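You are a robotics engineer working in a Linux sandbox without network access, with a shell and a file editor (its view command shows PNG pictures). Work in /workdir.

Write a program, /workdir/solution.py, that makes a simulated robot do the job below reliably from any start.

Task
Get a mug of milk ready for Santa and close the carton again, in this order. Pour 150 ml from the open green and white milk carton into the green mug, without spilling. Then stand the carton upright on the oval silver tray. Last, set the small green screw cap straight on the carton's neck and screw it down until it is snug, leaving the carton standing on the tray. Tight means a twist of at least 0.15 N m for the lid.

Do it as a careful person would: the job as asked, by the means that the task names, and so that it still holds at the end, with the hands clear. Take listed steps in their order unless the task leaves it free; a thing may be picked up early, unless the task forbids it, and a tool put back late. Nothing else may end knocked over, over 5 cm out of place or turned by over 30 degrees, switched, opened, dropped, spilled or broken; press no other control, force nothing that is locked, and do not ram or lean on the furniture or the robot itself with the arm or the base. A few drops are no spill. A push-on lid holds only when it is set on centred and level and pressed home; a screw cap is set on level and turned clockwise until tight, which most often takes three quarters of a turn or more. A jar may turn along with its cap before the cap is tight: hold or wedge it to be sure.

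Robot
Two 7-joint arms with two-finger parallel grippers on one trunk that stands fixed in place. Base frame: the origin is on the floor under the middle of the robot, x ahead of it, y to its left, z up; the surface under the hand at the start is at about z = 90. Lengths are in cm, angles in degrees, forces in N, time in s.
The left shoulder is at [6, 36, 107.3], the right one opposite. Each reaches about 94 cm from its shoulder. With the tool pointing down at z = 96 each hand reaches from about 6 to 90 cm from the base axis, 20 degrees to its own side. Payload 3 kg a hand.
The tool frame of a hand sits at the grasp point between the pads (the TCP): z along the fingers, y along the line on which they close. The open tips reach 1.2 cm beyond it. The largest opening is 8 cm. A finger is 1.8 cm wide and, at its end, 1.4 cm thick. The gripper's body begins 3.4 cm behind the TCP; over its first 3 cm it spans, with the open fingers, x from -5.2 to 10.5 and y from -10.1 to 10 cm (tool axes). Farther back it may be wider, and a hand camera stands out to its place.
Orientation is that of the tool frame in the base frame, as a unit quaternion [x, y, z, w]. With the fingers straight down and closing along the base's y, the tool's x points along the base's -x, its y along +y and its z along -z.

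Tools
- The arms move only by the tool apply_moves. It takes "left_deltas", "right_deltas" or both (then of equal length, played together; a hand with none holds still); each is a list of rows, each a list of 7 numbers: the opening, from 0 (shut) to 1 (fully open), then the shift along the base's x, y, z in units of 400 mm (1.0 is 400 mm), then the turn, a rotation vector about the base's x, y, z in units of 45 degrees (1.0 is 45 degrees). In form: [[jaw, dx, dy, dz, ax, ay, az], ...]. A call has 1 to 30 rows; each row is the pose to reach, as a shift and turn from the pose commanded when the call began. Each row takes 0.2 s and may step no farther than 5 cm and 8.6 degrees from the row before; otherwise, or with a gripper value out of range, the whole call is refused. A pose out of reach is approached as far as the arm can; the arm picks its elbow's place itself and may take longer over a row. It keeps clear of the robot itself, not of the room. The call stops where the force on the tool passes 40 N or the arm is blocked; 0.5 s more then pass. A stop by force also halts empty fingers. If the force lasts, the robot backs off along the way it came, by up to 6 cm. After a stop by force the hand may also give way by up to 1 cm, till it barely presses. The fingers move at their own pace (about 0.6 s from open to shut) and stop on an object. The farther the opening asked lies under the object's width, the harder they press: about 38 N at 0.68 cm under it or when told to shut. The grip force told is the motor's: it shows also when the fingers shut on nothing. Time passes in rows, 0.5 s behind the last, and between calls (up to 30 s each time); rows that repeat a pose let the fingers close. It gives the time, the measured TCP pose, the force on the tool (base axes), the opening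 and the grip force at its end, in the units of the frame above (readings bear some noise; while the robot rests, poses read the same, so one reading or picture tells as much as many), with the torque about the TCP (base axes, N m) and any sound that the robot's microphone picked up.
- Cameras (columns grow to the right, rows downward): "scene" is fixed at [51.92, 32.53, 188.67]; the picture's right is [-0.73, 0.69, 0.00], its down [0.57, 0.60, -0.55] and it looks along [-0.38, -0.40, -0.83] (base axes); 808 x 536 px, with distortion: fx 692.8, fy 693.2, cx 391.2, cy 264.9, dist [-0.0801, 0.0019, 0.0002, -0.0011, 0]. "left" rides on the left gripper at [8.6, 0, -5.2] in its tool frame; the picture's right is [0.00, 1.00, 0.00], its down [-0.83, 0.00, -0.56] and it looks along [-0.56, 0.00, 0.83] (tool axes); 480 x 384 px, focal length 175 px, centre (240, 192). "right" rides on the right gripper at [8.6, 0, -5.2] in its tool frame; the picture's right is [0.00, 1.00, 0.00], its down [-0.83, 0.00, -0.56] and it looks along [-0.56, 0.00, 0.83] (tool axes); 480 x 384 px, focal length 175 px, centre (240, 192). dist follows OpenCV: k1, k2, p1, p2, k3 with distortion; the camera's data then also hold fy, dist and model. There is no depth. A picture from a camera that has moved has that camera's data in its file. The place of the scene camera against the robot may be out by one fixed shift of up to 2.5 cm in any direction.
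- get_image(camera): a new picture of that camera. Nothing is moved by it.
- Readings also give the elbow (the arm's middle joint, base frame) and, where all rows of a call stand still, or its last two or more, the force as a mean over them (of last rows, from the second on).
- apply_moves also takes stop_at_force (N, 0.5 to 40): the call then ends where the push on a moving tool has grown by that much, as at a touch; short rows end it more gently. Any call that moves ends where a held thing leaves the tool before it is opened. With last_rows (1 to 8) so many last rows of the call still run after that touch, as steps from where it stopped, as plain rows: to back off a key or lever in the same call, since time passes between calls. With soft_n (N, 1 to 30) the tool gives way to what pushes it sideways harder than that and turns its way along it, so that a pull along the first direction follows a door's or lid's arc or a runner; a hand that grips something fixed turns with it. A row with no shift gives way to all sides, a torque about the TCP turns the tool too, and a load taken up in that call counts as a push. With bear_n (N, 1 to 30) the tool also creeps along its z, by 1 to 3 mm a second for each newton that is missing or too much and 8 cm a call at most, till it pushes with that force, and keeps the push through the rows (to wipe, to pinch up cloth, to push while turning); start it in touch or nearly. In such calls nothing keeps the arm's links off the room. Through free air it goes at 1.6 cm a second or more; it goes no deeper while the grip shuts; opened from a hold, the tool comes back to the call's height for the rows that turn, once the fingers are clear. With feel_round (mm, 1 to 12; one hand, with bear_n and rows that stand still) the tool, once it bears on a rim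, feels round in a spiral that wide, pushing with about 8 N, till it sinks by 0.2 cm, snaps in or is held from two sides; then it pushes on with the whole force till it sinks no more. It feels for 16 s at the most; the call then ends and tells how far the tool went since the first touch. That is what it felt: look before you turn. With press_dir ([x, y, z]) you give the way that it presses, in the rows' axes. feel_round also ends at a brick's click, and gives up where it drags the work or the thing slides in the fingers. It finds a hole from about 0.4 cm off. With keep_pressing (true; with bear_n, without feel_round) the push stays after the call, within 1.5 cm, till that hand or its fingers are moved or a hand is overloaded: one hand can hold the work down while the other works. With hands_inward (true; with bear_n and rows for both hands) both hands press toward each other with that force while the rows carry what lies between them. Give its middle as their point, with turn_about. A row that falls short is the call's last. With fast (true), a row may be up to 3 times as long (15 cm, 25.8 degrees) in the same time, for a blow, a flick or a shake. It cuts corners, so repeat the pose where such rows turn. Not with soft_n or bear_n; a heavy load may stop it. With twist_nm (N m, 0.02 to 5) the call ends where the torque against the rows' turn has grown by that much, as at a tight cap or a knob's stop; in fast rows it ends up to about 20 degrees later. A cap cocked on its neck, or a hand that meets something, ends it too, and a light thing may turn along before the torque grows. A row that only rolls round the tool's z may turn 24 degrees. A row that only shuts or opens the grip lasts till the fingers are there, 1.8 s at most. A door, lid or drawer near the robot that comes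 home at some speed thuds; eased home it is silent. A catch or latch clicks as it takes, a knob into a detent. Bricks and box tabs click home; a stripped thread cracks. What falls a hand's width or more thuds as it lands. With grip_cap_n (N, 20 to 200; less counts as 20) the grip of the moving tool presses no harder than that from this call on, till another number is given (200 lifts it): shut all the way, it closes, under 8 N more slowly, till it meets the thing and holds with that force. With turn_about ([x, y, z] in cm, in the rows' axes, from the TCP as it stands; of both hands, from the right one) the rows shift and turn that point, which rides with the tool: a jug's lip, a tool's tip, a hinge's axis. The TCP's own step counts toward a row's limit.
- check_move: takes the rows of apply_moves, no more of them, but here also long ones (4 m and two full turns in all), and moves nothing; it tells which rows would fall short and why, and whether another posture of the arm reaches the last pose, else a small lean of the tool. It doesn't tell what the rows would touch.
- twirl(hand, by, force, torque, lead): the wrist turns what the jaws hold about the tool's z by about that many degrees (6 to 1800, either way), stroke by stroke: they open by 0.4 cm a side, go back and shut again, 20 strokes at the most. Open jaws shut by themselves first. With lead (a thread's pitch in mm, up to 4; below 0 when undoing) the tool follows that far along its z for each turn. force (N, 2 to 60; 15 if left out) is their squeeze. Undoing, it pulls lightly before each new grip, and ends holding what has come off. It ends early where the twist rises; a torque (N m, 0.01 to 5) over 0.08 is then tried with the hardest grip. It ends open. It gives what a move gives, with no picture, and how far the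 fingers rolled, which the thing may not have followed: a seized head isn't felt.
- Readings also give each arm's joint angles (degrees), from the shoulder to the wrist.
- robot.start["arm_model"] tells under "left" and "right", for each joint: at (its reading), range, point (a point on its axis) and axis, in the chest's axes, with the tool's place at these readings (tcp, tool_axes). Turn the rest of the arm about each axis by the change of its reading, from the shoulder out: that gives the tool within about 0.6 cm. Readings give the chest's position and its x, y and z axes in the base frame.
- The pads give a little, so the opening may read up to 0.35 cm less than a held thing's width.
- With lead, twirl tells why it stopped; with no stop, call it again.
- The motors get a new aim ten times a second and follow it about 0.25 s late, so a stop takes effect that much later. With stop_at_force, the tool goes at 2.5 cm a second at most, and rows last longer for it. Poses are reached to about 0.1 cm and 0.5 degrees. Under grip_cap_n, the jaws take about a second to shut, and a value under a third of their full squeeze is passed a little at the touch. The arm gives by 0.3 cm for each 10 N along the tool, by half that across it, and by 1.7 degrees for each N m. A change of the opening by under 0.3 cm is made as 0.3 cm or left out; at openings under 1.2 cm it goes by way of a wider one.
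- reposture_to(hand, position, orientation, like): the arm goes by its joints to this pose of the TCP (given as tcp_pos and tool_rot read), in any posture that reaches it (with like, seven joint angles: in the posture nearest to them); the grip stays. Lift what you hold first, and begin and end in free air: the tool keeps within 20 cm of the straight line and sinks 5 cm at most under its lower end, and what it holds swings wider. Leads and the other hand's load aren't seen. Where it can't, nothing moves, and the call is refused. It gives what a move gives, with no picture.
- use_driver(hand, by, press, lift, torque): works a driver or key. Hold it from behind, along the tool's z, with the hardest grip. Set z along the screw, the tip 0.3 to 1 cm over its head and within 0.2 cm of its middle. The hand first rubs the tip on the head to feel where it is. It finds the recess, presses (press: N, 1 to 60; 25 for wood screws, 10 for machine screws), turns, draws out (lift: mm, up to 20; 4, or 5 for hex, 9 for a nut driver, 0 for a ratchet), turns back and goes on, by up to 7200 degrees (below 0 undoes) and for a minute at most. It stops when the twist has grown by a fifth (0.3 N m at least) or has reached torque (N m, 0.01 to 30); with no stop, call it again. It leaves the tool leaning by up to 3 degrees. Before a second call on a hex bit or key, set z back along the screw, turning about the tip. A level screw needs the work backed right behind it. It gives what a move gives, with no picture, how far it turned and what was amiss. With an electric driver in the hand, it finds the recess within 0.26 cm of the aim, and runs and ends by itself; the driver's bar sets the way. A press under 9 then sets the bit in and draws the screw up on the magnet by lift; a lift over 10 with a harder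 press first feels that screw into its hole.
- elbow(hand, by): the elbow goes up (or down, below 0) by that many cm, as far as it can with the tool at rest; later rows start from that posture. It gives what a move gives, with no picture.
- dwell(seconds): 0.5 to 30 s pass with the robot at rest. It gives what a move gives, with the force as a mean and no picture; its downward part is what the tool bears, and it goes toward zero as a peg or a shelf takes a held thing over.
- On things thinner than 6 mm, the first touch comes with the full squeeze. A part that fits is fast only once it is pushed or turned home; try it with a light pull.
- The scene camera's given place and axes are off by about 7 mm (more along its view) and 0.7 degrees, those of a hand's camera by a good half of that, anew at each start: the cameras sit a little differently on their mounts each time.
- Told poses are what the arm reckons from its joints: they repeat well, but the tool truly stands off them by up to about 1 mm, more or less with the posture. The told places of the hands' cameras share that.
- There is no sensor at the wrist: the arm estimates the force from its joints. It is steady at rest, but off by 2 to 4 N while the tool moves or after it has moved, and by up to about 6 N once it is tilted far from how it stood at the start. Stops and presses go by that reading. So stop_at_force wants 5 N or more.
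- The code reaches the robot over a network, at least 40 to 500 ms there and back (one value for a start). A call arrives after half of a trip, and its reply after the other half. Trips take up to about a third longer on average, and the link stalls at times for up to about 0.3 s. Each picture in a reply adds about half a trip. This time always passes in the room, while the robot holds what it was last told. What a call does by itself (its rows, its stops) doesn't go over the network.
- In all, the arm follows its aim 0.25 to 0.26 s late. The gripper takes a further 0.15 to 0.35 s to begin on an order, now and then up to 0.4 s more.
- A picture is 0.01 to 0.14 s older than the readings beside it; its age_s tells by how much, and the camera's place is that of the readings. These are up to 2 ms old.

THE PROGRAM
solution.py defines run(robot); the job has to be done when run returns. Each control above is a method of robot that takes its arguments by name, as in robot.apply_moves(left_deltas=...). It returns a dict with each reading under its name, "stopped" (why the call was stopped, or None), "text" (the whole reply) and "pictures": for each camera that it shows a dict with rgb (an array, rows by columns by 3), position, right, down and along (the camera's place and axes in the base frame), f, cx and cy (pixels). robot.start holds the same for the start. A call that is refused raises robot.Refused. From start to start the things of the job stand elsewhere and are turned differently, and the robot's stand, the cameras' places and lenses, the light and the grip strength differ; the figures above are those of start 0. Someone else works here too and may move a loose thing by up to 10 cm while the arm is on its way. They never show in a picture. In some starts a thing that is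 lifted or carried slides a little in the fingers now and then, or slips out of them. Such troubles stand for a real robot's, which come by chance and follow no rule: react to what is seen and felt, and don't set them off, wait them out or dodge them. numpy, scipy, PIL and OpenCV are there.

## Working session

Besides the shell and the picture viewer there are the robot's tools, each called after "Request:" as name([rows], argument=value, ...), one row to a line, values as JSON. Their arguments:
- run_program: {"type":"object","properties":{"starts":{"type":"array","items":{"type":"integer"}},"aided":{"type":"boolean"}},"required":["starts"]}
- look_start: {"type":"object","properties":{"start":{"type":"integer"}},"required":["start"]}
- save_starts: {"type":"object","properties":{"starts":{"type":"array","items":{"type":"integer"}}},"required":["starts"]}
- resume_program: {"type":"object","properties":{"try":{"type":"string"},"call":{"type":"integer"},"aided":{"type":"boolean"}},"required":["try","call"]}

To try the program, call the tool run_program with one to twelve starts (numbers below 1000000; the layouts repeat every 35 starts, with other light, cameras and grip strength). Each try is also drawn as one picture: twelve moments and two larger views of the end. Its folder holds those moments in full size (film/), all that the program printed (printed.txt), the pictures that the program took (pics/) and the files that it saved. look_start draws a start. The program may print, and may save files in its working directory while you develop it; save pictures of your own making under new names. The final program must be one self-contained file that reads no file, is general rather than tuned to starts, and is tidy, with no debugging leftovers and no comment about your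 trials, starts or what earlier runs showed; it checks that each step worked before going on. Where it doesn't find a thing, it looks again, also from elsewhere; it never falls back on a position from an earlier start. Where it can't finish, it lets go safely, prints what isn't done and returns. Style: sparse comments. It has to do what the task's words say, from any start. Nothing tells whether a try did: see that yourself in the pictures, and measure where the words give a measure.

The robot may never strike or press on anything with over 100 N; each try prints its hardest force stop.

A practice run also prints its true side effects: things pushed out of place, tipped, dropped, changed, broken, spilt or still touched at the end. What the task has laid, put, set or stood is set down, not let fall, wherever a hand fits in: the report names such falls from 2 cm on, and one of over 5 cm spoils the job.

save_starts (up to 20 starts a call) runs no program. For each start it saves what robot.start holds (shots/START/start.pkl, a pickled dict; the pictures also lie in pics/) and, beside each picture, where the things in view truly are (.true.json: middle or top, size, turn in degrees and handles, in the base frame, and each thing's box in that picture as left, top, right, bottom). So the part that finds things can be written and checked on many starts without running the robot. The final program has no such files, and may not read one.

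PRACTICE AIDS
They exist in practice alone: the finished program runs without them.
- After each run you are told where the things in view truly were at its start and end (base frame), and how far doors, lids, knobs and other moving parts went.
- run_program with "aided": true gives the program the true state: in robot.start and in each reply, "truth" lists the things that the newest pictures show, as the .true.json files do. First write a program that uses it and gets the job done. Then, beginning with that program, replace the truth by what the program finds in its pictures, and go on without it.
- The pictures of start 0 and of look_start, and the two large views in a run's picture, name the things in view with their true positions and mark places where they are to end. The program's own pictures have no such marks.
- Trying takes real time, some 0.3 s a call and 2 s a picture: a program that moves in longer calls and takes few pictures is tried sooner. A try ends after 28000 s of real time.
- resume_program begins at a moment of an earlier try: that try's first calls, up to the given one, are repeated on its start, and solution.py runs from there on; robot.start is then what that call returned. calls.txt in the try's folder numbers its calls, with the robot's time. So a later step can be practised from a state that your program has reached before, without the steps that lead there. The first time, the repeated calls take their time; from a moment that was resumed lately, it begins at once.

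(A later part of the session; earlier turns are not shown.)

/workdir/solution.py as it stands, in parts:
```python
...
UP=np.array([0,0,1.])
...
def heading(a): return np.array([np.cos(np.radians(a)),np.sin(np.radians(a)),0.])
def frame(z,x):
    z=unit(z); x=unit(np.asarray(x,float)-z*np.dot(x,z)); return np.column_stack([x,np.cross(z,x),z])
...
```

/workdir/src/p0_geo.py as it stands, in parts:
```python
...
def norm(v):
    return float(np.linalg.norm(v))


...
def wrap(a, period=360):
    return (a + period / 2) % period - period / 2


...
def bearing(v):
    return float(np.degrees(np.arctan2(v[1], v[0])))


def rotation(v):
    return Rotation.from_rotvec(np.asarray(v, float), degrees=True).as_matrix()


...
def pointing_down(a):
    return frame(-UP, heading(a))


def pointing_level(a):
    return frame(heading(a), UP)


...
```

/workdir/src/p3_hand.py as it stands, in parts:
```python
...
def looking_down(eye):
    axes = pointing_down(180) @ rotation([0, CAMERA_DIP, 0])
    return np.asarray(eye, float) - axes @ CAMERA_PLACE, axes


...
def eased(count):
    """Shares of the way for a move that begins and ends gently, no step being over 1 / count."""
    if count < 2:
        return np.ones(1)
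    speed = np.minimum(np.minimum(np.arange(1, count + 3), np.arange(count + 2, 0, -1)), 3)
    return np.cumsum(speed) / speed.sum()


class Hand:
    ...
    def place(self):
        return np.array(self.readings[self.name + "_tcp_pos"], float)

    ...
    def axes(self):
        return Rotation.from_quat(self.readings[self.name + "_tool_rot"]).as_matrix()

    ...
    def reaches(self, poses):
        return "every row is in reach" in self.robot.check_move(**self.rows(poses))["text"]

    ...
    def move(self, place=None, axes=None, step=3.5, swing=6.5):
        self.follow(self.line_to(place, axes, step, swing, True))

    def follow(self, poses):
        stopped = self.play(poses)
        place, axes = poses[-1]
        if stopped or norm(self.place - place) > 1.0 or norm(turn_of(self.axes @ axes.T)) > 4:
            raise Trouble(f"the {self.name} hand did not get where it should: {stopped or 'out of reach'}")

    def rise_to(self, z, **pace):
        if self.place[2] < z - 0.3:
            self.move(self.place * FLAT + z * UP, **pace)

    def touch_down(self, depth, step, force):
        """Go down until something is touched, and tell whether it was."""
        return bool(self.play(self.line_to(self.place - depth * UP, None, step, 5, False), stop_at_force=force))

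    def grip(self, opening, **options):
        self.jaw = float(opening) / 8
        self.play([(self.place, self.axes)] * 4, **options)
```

```bash
cd /workdir; cat > src/c1.py <<'E'


# collection with truth
import pickle, time
np.set_printoptions(precision=2,suppress=True,linewidth=200)
def run(robot):
    S=dict(robot.start); L=Hand(robot,S,'left'); R=Hand(robot,S,'right')
    T={t['name']:t for t in robot.start['truth']}; n=[0]
    def look(h,name):
        rep=robot.get_image(camera=h.name); P=dict(rep['pictures'][h.name]); P['state']={k:v for k,v in S.items() if k not in('pictures','truth','text','arm_model')}
        for t in rep.get('truth',[]):
            if t['name'] in T and norm(np.array(t['centre'][:2])-T[t['name']]['centre'][:2])>0.5 and t['name'] in ('milk carton','mug','silver tray','lid'): print('CHANGED',name,t['name'],T[t['name']]['centre'],T[t['name']]['yaw'],t['centre'],t['yaw'],t['tilt'])
            T[t['name']]=t
        P['truth']=dict(T); P['hand']=h.name; P['mount']=h.mount; n[0]+=1
        pickle.dump(P,open(f'im_{n[0]:03d}_{name}.pkl','wb'))
    def xy(name): return np.array(T[name]['centre'])*FLAT
    def mug(): return xy('mug')-1.9*heading(T['mug']['yaw'])
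    def top(): return xy('milk carton')+UP*T['milk carton']['foot_top_z'][1]
    def take(side,depth,stages):
        d=heading(side)
        for back,rise in stages:
            L.move(top()-back*d+rise*UP,pointing_level(side)); look(L,f'near{back}')
        L.move(top()-.6*d-depth*UP,step=1.5); look(L,'between')
        L.grip(0); look(L,'gripped'); print('width',L.opening)
    try:
        R.rise_to(137); R.move(*looking_down([33,-35,146])); look(R,'survey_right')
        L.rise_to(135); L.move(*looking_down([31,2,145])); look(L,'survey')
        L.move(*looking_down(mug()+131*UP)); look(L,'mug')
        direction=bearing(top()-[6,36,0]); side=(T['milk carton']['yaw']+140)%90-140
        print('side',side,'dir',direction)
        if side>direction-25:
            want=np.clip(direction-55,-130,-100); side=want+wrap(side-want,90)
            L.move(top()+14*UP,pointing_down(side)); look(L,'above14')
            L.move(top()+4*UP); look(L,'above4')
            L.move(top()-2.9*UP,step=1.5); look(L,'astride'); L.grip(0); print('width',L.opening)
            L.move(L.place+.6*UP); L.move(axes=pointing_down(want),swing=4); print(L.touch_down(1.0,.25,8),L.place); L.grip(8); L.move(L.place+14*UP); look(L,'above_after')
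            print(T['milk carton'])
            side=want+wrap(T['milk carton']['yaw']-want,90)
        L.move(top()-10*heading(side)+12*UP,pointing_down(side)); look(L,'down10')
        take(side,7.8,[(10,7),(7,-2),(6,-7.8)])
        L.move(L.place+3*UP,step=1); look(L,'lifted'); print('width',L.opening)
        L.move(L.place+9*UP,step=2); look(L,'carried')
        m=mug(); hp=np.clip(-90-m[1],-115,-88); d=heading(hp); a=heading(hp-90)
        def pose(tilt,floor=97):
            ax=UP*cos(tilt)+a*sin(tilt); lo=a*cos(tilt)-UP*sin(tilt); A=frame(d,ax)
            z=max(23.3*cos(tilt)+2.55*sin(tilt)+floor,103.6)
            lip=m-(.9+max(0,60-tilt)*.15)*a-0.6*d+z*UP
            return lip-0.9*lo-A@np.array([7.8,0,.6]),A
        L.move(*pose(0,102),step=2.5,swing=4)
        L.follow([pose(t,102) for t in 50*eased(14)]); look(L,'tilt50')
        v=heading(hp+150); x=heading(hp+60); eye=m-8.5*v+110.5*UP; A=frame(v*sin(25)-UP*cos(25)+.25*x,x); p=eye-A@CAMERA_PLACE
        R.move(np.array([38,-28,135.]),pointing_down(240))
        R.move(p-8*v+15*UP,A); look(R,'prewatch'); R.move(p,A); look(R,'watch')
        print('q',S['left_joint angles'],S['right_joint angles'])
        R.move(p-8*v+15*UP,A); R.move(*looking_down([31,-27,142])); look(R,'tray')
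        L.follow([pose(t,102) for t in 50-50*eased(14)]); look(L,'upright')
        R.move(np.array([44,-45,140.]),pointing_down(200))
        g=xy('silver tray')+4*heading(100); d=heading(-100)
        L.move((g-10*d)+L.place[2]*UP,pointing_level(-100),step=2.5,swing=4); look(L,'before_tray')
        L.move(g-.6*d+111.5*UP,step=2); L.move(L.place-3*UP,step=1); print(L.touch_down(3.5,.25,8),L.place); look(L,'stood')
        L.grip(8); L.move(L.place-7*d,step=1.5); look(L,'released')
        L.move(np.array([42,3,118.]),pointing_level(-110))
        R.move(*looking_down([31,-20,138])); look(R,'cap_survey')
        A=rotation([-14,0,0])@pointing_down(270)
        R.move(xy('lid')+124*UP,A); look(R,'cap124')
        for z in (104,95):
            R.move(xy('lid')+[0,.25,z],A); look(R,f'cap{z}')
        R.move(xy('lid')+[0,.25,91.6],step=1); R.grip(0,grip_cap_n=20); look(R,'cap_gripped'); print('width',R.opening)
        R.move(R.place+4*UP,step=1); look(R,'cap_lifted'); print(T['lid'],R.place)
        R.rise_to(123); A=rotation([0,0,-100])@A; off=rotation([0,0,-100])@[0,.25,0]
        R.move(top()+off+7*UP); R.move(axes=A); look(R,'hover')
        take(-100,8.8,[(10,-5),(6,-8.8)])
        R.move(top()+off+2.3*UP,step=1); look(R,'over_r'); look(L,'over_l'); print('q',S['left_joint angles'],S['right_joint angles'])
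        R.move(top()+off+1.9*UP,step=1); look(R,'over_r'); look(L,'over_l')
        print(R.touch_down(1.2,.1,6),R.place-top()); look(R,'seat_r'); look(L,'seat_l'); print(T['lid'],T['milk carton'])
    except Exception as e:
        import traceback; traceback.print_exc(); print(e,S['left_joint angles'],S['right_joint angles'])
E
cat src/p[0-9]_*.py src/c1.py > solution.py
```

```text
(no output)
```

Request:
run_program(starts=[0,1,2,3,6,7], aided=true)

```text
start 0: the program ran to its end; ended at 120 s after 81 calls; force stops 0; side effects: milk is still touched; milk/cap is still touched; picture: runs/014_start0/film.png
truly, at the start (base frame, cm): milk carton middle [29.7, -10.9, 101.6], turned 177.0 degrees; mug middle [25.9, 17.8, 94.7], turned 55.0 degrees; silver tray middle [27.4, -38.8, 91.7], turned -80.0 degrees; fir garland middle [58.2, -45.2, 103.3], turned -90.0 degrees; table lamp middle [29.9, -59.8, 107.5], turned -90.0 degrees
truly, at the end (base frame, cm): milk carton middle [26.7, -34.8, 103.6], turned 170.0 degrees; mug middle [25.9, 17.8, 94.7], turned 55.0 degrees; silver tray middle [27.4, -38.8, 91.7], turned -80.0 degrees; lid middle [26.7, -34.8, 115.3], turned 170.0 degrees; table lamp middle [29.9, -59.8, 107.5], turned -90.0 degrees; berry sprig middle [40.9, -13.5, 92.7], turned -80.0 degrees; fir garland middle [58.2, -45.2, 103.3], turned -90.0 degrees
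truly, parts that move: left sideboard drawer slides from 0 (shut) to 340 (open) mm: 0 at the start, 0 to 0 on the way, 0 at the end
side -93.0 dir -63.19113846681793
width 6.66
width 6.66
CHANGED tilt50 milk carton [29.7, -10.9, 113.7] 177.0 [36.4, 13.4, 112.1] 164.0 50
q [-5.7, -27.7, 4.1, 158.1, 79.4, 105.1, -2.1] [-0.5, -19.9, 83.2, 130.2, -10.1, 43.0, -39.9]
CHANGED upright milk carton [36.4, 13.5, 112.2] 165.0 [35.4, 13.8, 113.6] 164.0 0
CHANGED before_tray milk carton [35.4, 13.8, 113.6] 164.0 [28.4, -25.6, 113.6] 170.0 0
True [ 26.84 -34.26 107.42]
CHANGED stood milk carton [28.4, -25.6, 113.6] 170.0 [26.7, -34.8, 103.6] 170.0 0
width 2.63
{'name': 'lid', 'centre': [26.0, -18.0, 94.5], 'size': [2.7, 2.7, 1.1], 'yaw': -90.0, 'tilt': 0, 'foot_top_z': [94.0, 95.1]} [ 25.93 -17.75  95.64]
CHANGED hover lid [26.0, -18.0, 94.5] -90.0 [26.7, -34.7, 121.0] 170.0 0
width 6.66
q [24.9, 30.6, 48.7, 108.7, 131.1, 38.6, 16.4] [-17.3, -56.4, 11.1, 145.6, 8.9, 104.3, -1.3]
True [ 0.24 -0.07  1.15]
{'name': 'lid', 'centre': [26.7, -34.8, 115.3], 'size': [2.7, 2.7, 1.1], 'yaw': 170.0, 'tilt': 0, 'foot_top_z': [114.8, 115.9]} {'name': 'milk carton', 'centre': [26.7, -34.8, 103.6], 'size': [6.9, 6.9, 23.3], 'yaw': 170.0, 'tilt': 0, 'foot_top_z': [91.9, 115.3]}

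start 1: the program ran to its end; ended at 131 s after 82 calls; force stops 0; side effects: milk is still touched; milk/cap is still touched; picture: runs/014_start1/film.png
truly, at the start (base frame, cm): milk carton middle [34.2, -10.2, 101.6], turned -178.0 degrees; mug middle [32.9, 6.2, 94.7], turned -98.0 degrees; silver tray middle [32.4, -43.8, 91.7], turned -80.0 degrees; table lamp middle [34.9, -64.8, 107.5], turned -90.0 degrees; fir garland middle [63.2, -50.2, 103.3], turned -90.0 degrees; berry sprig middle [45.9, -18.5, 92.7], turned -80.0 degrees
truly, at the end (base frame, cm): milk carton middle [31.7, -39.8, 103.6], turned 170.0 degrees; mug middle [32.9, 6.2, 94.7], turned -98.0 degrees; silver tray middle [32.4, -43.8, 91.7], turned -80.0 degrees; lid middle [31.7, -39.8, 115.3], turned 170.0 degrees; table lamp middle [34.9, -64.8, 107.5], turned -90.0 degrees; berry sprig middle [45.9, -18.5, 92.7], turned -80.0 degrees; fir garland middle [63.2, -50.2, 103.3], turned -90.0 degrees; wide sideboard drawer middle [46.7, -66.0, 75.9], slid to 0.0 (shut 0.0, open 34.0)
truly, parts that move: left sideboard drawer slides from 0 (shut) to 340 (open) mm: 0 at the start, 0 to 0 on the way, 0 at the end; wide sideboard drawer slides from 0 (shut) to 340 (open) mm: 0 at the start, 0 to 0 on the way, 0 at the end
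side -88.0 dir -58.60054251665874
width 6.71
width 6.71
CHANGED tilt50 milk carton [34.2, -10.2, 113.7] -178.0 [45.0, 7.0, 112.2] 172.0 50
q [-12.9, -17.3, 22.6, 147.7, 95.0, 93.9, -1.3] [26.3, -23.5, 45.5, 148.5, -9.9, 30.4, -58.8]
CHANGED upright milk carton [45.1, 7.0, 112.2] 172.0 [44.0, 7.1, 113.7] 173.0 0
CHANGED before_tray milk carton [44.0, 7.1, 113.7] 173.0 [33.3, -30.6, 113.7] 170.0 0
True [ 31.84 -39.31 107.42]
CHANGED stood milk carton [33.3, -30.6, 113.7] 170.0 [31.8, -39.9, 103.6] 170.0 0
width 2.63
{'name': 'lid', 'centre': [31.0, -23.0, 94.6], 'size': [2.7, 2.7, 1.1], 'yaw': -90.0, 'tilt': 0, 'foot_top_z': [94.0, 95.1]} [ 30.96 -22.76  95.63]
CHANGED hover lid [31.0, -23.0, 94.6] -90.0 [31.7, -39.8, 121.1] 170.0 0
width 6.71
q [28.9, 42.2, 48.0, 92.5, 119.2, 31.5, 22.7] [-16.7, -44.9, 5.6, 140.5, 3.2, 98.3, -3.4]
True [ 0.26 -0.1   1.38]
{'name': 'lid', 'centre': [31.7, -39.8, 115.3], 'size': [2.7, 2.7, 1.1], 'yaw': 170.0, 'tilt': 0, 'foot_top_z': [114.8, 115.9]} {'name': 'milk carton', 'centre': [31.7, -39.8, 103.6], 'size': [6.9, 6.9, 23.3], 'yaw': 170.0, 'tilt': 0, 'foot_top_z': [91.9, 115.2]}

start 2: the program ran to its end; ended at 104 s after 63 calls; force stops 0; side effects: none; picture: runs/014_start2/film.png
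truly, at the start (base frame, cm): milk carton middle [29.0, -1.3, 101.6], turned -6.0 degrees; mug middle [29.0, 16.4, 94.7], turned 119.0 degrees; silver tray middle [27.4, -38.8, 91.7], turned -80.0 degrees; fir garland middle [58.2, -45.2, 103.3], turned -90.0 degrees; table lamp middle [29.9, -59.8, 107.5], turned -90.0 degrees
truly, at the end (base frame, cm): milk carton middle [26.6, -34.9, 103.6], turned -10.0 degrees; mug middle [29.0, 16.4, 94.7], turned 119.0 degrees; silver tray middle [27.4, -38.8, 91.7], turned -80.0 degrees; berry sprig middle [40.9, -13.5, 92.7], turned -80.0 degrees; lid middle [29.7, -40.9, 92.5], turned 170.0 degrees; table lamp middle [29.9, -59.8, 107.5], turned -90.0 degrees; left sideboard drawer middle [42.2, 1.4, 76.1], slid to 0.0 (shut 0.0, open 34.0); fir garland middle [58.2, -45.2, 103.3], turned -90.0 degrees
truly, parts that move: left sideboard drawer slides from 0 (shut) to 340 (open) mm: 0 at the start, 0 to 0 on the way, 0 at the end
side -96.0 dir -58.34110373597891
width 6.66
width 6.65
CHANGED tilt50 milk carton [29.0, -1.3, 112.2] -6.0 [42.7, 11.9, 111.2] -15.0 50
q [24.7, -20.3, -21.6, 150.6, 77.6, 93.0, -1.1] [21.6, -7.2, 56.5, 132.5, -29.4, 42.1, -33.1]
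CHANGED upright milk carton [42.7, 11.9, 111.3] -15.0 [40.5, 12.6, 112.2] -15.0 0
CHANGED before_tray milk carton [40.5, 12.6, 112.2] -15.0 [28.2, -25.7, 112.2] -10.0 0
True [ 26.78 -34.21 108.84]
CHANGED stood milk carton [28.2, -25.7, 112.2] -10.0 [26.6, -34.9, 103.6] -10.0 0
width 2.62
{'name': 'lid', 'centre': [26.0, -18.0, 94.5], 'size': [2.7, 2.7, 1.1], 'yaw': -90.0, 'tilt': 0, 'foot_top_z': [94.0, 95.1]} [ 25.97 -17.68  95.55]
Traceback (most recent call last):
  File "solution.py", line 424, in run
    R.move(top()+off+7*UP); R.move(axes=A); look(R,'hover')
                            ~~~~~~^^^^^^^^
  File "solution.py", line 335, in move
    self.follow(self.line_to(place, axes, step, swing, True))
    ~~~~~~~~~~~^^^^^^^^^^^^^^^^^^^^^^^^^^^^^^^^^^^^^^^^^^^^^^
  File "solution.py", line 341, in follow
    raise Trouble(f"the {self.name} hand did not get where it should: {stopped or 'out of reach'}")
<run_path>.Trouble: the right hand did not get where it should: stopped in row 7 (right hand): the held thing left the tool; the commanded pose is now the measured one
the right hand did not get where it should: stopped in row 7 (right hand): the held thing left the tool; the commanded pose is now the measured one [24.8, -10.5, -7.3, 137.5, 87.7, 91.0, 53.0] [12.3, -56.8, 0.8, 140.8, -9.8, 105.5, -48.0]

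start 3: the program ran to its end; ended at 21 s after 13 calls; force stops 0; side effects: none; picture: runs/014_start3/film.png
truly, at the start (base frame, cm): milk carton middle [27.2, -7.6, 101.6], turned 101.0 degrees; mug middle [27.2, 13.1, 94.7], turned 39.0 degrees; silver tray middle [27.4, -38.8, 91.7], turned -80.0 degrees; table lamp middle [29.9, -59.8, 107.5], turned -90.0 degrees; fir garland middle [58.2, -45.2, 103.3], turned -90.0 degrees; berry sprig middle [40.9, -13.5, 92.7], turned -80.0 degrees
truly, at the end (base frame, cm): milk carton middle [27.2, -7.6, 101.6], turned 101.0 degrees; mug middle [27.2, 13.1, 94.7], turned 39.0 degrees; silver tray middle [27.4, -38.8, 91.7], turned -80.0 degrees; lid middle [26.0, -18.0, 90.5], turned -90.0 degrees; berry sprig middle [40.9, -13.5, 92.7], turned -80.0 degrees; table lamp middle [29.9, -59.8, 107.5], turned -90.0 degrees
truly, parts that move: left sideboard drawer slides from 0 (shut) to 340 (open) mm: 0 at the start, 0 to 0 on the way, 0 at the end
side -79.0 dir -64.06919353734814
Traceback (most recent call last):
  File "solution.py", line 388, in run
    L.move(top()-2.9*UP,step=1.5); look(L,'astride'); L.grip(0); print('width',L.opening)
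    ~~~~~~^^^^^^^^^^^^^^^^^^^^^^^
  File "solution.py", line 335, in move
    self.follow(self.line_to(place, axes, step, swing, True))
    ~~~~~~~~~~~^^^^^^^^^^^^^^^^^^^^^^^^^^^^^^^^^^^^^^^^^^^^^^
  File "solution.py", line 341, in follow
    raise Trouble(f"the {self.name} hand did not get where it should: {stopped or 'out of reach'}")
<run_path>.Trouble: the left hand did not get where it should: out of reach
the left hand did not get where it should: out of reach [-50.1, -90.2, 51.3, 113.1, 72.6, 125.1, 112.2] [-12.1, -12.9, 10.9, 85.9, 1.7, 140.9, -1.3]

start 6: the program ran to its end; ended at 20 s after 10 calls; force stops 0; side effects: none; picture: runs/014_start6/film.png
truly, at the start (base frame, cm): milk carton middle [35.6, 10.3, 101.6], turned 108.0 degrees; mug middle [34.1, 23.7, 94.7], turned 108.0 degrees; silver tray middle [27.4, -33.8, 91.7], turned -80.0 degrees
truly, at the end (base frame, cm): milk carton middle [35.6, 10.3, 101.6], turned 108.0 degrees; mug middle [34.1, 23.7, 94.7], turned 108.0 degrees; silver tray middle [27.4, -33.8, 91.7], turned -80.0 degrees; table lamp middle [29.9, -54.8, 107.5], turned -90.0 degrees; berry sprig middle [40.9, -8.5, 92.7], turned -80.0 degrees; lid middle [26.0, -13.0, 90.5], turned -90.0 degrees
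side -72.0 dir -40.96592805338745
Traceback (most recent call last):
  File "solution.py", line 393, in run
    take(side,7.8,[(10,7),(7,-2),(6,-7.8)])
    ~~~~^^^^^^^^^^^^^^^^^^^^^^^^^^^^^^^^^^^
  File "solution.py", line 375, in take
    L.move(top()-back*d+rise*UP,pointing_level(side)); look(L,f'near{back}')
    ~~~~~~^^^^^^^^^^^^^^^^^^^^^^^^^^^^^^^^^^^^^^^^^^^
  File "solution.py", line 335, in move
    self.follow(self.line_to(place, axes, step, swing, True))
    ~~~~~~~~~~~^^^^^^^^^^^^^^^^^^^^^^^^^^^^^^^^^^^^^^^^^^^^^^
  File "solution.py", line 341, in follow
    raise Trouble(f"the {self.name} hand did not get where it should: {stopped or 'out of reach'}")
<run_path>.Trouble: the left hand did not get where it should: out of reach
the left hand did not get where it should: out of reach [-10.7, -70.8, 4.7, 173.7, 90.0, 81.3, 78.0] [5.1, -12.7, -3.3, 85.9, 1.1, 140.9, 2.7]

start 7: the program ran to its end; ended at 122 s after 82 calls; force stops 0; side effects: milk is still touched; milk/cap is still touched; picture: runs/014_start7/film.png
truly, at the start (base frame, cm): milk carton middle [34.8, -9.2, 101.6], turned -175.0 degrees; mug middle [36.9, 1.9, 94.7], turned 178.0 degrees; silver tray middle [32.4, -43.8, 91.7], turned -80.0 degrees; table lamp middle [34.9, -64.8, 107.5], turned -90.0 degrees; berry sprig middle [45.9, -18.5, 92.7], turned -80.0 degrees; fir garland middle [63.2, -50.2, 103.3], turned -90.0 degrees; lid middle [31.0, -23.0, 90.5], turned -90.0 degrees
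truly, at the end (base frame, cm): milk carton middle [31.7, -39.9, 103.6], turned 171.0 degrees; mug middle [36.9, 1.9, 94.7], turned 178.0 degrees; silver tray middle [32.4, -43.8, 91.7], turned -80.0 degrees; lid middle [31.7, -39.9, 115.3], turned 170.0 degrees; table lamp middle [34.9, -64.8, 107.5], turned -90.0 degrees; berry sprig middle [45.9, -18.5, 92.7], turned -80.0 degrees; fir garland middle [63.2, -50.2, 103.3], turned -90.0 degrees; wide sideboard drawer middle [46.7, -66.0, 75.9], slid to 0.0 (shut 0.0, open 34.0)
truly, parts that move: left sideboard drawer slides from 0 (shut) to 340 (open) mm: 0 at the start, 0 to 0 on the way, 0 at the end; wide sideboard drawer slides from 0 (shut) to 340 (open) mm: 0 at the start, 0 to 0 on the way, 0 at the end
side -85.0 dir -57.496011044437516
width 6.63
width 6.63
CHANGED tilt50 milk carton [34.8, -9.2, 113.6] -175.0 [50.8, 2.0, 112.1] 178.0 50
q [-17.9, -10.1, 35.2, 139.6, 104.2, 82.5, -1.6] [34.3, -28.4, 26.5, 158.6, -6.7, 23.2, -79.1]
CHANGED upright milk carton [50.7, 2.0, 112.2] 178.0 [49.7, 2.1, 113.6] 178.0 0
CHANGED before_tray milk carton [49.7, 2.1, 113.6] 178.0 [33.3, -30.6, 113.5] 170.0 0
True [ 31.8  -39.35 107.5 ]
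CHANGED stood milk carton [33.3, -30.6, 113.5] 170.0 [31.7, -40.0, 103.6] 170.0 0
width 2.64
{'name': 'lid', 'centre': [31.0, -23.0, 94.6], 'size': [2.7, 2.7, 1.1], 'yaw': -90.0, 'tilt': 0, 'foot_top_z': [94.0, 95.1]} [ 30.98 -22.77  95.52]
CHANGED hover lid [31.0, -23.0, 94.6] -90.0 [31.7, -39.9, 121.2] 170.0 0
width 6.6
q [27.3, 43.8, 50.8, 91.8, 118.4, 29.4, 21.5] [-17.9, -45.0, 6.4, 140.6, 3.6, 98.3, -4.1]
True [ 0.23 -0.06  1.18]
{'name': 'lid', 'centre': [31.7, -39.9, 115.3], 'size': [2.7, 2.7, 1.1], 'yaw': 170.0, 'tilt': 0, 'foot_top_z': [114.8, 115.9]} {'name': 'milk carton', 'centre': [31.7, -39.9, 103.6], 'size': [6.9, 6.9, 23.3], 'yaw': 171.0, 'tilt': 0, 'foot_top_z': [91.9, 115.2]}
```

```bash
cd /workdir; cat runs/014_start2/calls.txt | cut -c1-170 | tail -50
```

```text
14 20.6 s apply_moves
15 20.8 s get_image
16 22.7 s apply_moves
17 22.9 s get_image
18 24.8 s apply_moves
19 25.0 s get_image
20 27.2 s apply_moves
21 27.4 s get_image
22 29.5 s apply_moves
23 29.6 s get_image
24 32.4 s apply_moves
25 36.2 s apply_moves
26 36.4 s get_image
27 39.8 s apply_moves
28 43.6 s apply_moves
29 43.8 s get_image
30 45.9 s apply_moves
31 46.1 s get_image
32 48.2 s apply_moves
33 53.6 s apply_moves
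34 53.8 s get_image
35 57.7 s apply_moves
36 57.9 s get_image
37 60.4 s apply_moves
38 64.9 s apply_moves
39 65.0 s get_image
40 67.4 s apply_moves
41 69.0 s apply_moves
42 70.4 s apply_moves
43 70.5 s get_image
44 72.5 s apply_moves
45 74.5 s apply_moves
46 74.7 s get_image
47 77.8 s apply_moves
48 80.7 s apply_moves
49 80.8 s get_image
50 85.0 s apply_moves
51 85.1 s get_image
52 87.5 s apply_moves
53 87.6 s get_image
54 89.3 s apply_moves
55 89.5 s get_image
56 91.4 s apply_moves
57 94.9 s apply_moves
58 95.0 s get_image
59 97.0 s apply_moves
60 97.1 s get_image
61 99.9 s apply_moves
62 102.0 s apply_moves
63 104.2 s apply_moves
```

View /workdir/runs/014_start2/film.png

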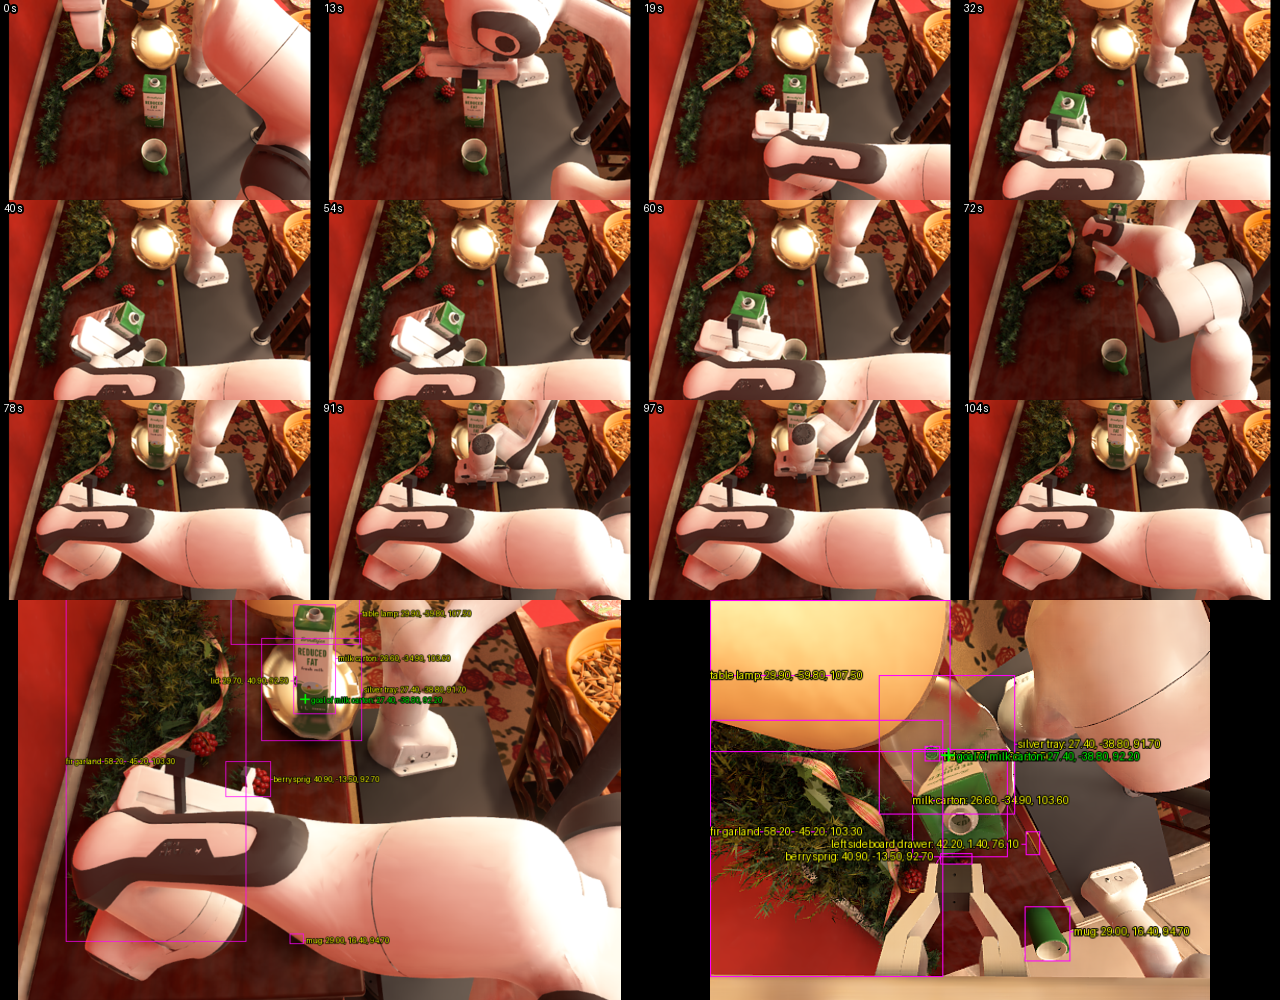

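```bash
cd /workdir; python3 - <<'E'
s=open('src/c1.py').read()
old=s[s.index("        direction=bearing"):s.index("        take(side,7.8")]
new='''        direction=bearing(top()-[6,36,0]); side=(T['milk carton']['yaw']+140)%90-140
        print('side',side,'dir',direction)
        def fine(side):
            d=heading(side); A=pointing_level(side)
            return side<direction-22 and L.reaches([(top()-12*d+12*UP,A),(top()-12*d+4*UP,A),(top()-9*d-8*UP,A),(top()-8*UP,A)])
        if not fine(side):
            want=np.clip(direction-55,-130,-100); side=want+wrap(side-want,90)
            L.move(top()+14*UP,pointing_down(side-90)); look(L,'above14')
            L.move(top()+4*UP); look(L,'above4')
            L.move(top()-2.9*UP,step=1.5); look(L,'astride'); L.grip(0); print('width',L.opening,S['left_joint angles'])
            L.move(L.place+.6*UP); L.move(axes=pointing_down(want-90),swing=4); print(L.touch_down(1.0,.25,8),L.place); L.grip(8); L.move(L.place+14*UP); look(L,'above_after')
            print(T['milk carton'])
            side=want+wrap(T['milk carton']['yaw']-want,90)
        L.move(top()-10*heading(side)+14*UP,pointing_level(side)); print(S['left_joint angles'],S['left_elbow'])
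'''
s=s.replace(old,new)
s=s.replace("print('CHANGED',name","(h.jaw>0 or t['name'] in ('mug','silver tray')) and print('CHANGED',name")
s=s.replace("        P['truth']=dict(T)","""        for hh,nm in ((L,'milk carton'),(R,'lid')):
            if hh.jaw==0 and any(t['name']==nm for t in rep.get('truth',[])):
                o=hh.axes.T@(np.array(T[nm]['centre'])-hh.place)
                if nm not in O or norm(o-O[nm])>.25: print('INHAND',name,nm,o,T[nm]['tilt'],S['time']); O[nm]=o
        P['truth']=dict(T)""").replace("n=[0]","n=[0]; O={}")
s=s.replace("print(T['lid'],R.place)","").replace("; print(T['lid'],T['milk carton'])","").replace("; print('width',L.opening)","").replace("            print(T['milk carton'])\n","")
s=s.replace("import traceback; traceback.print_exc(); print(e,","import traceback; print([f.lineno for f in traceback.extract_tb(e.__traceback__)],S['time'],e,")
open('src/c1.py','w').write(s)
E
cat src/p[0-9]_*.py src/c1.py > solution.py; python3 -m py_compile solution.py
```

```text
(no output)
```

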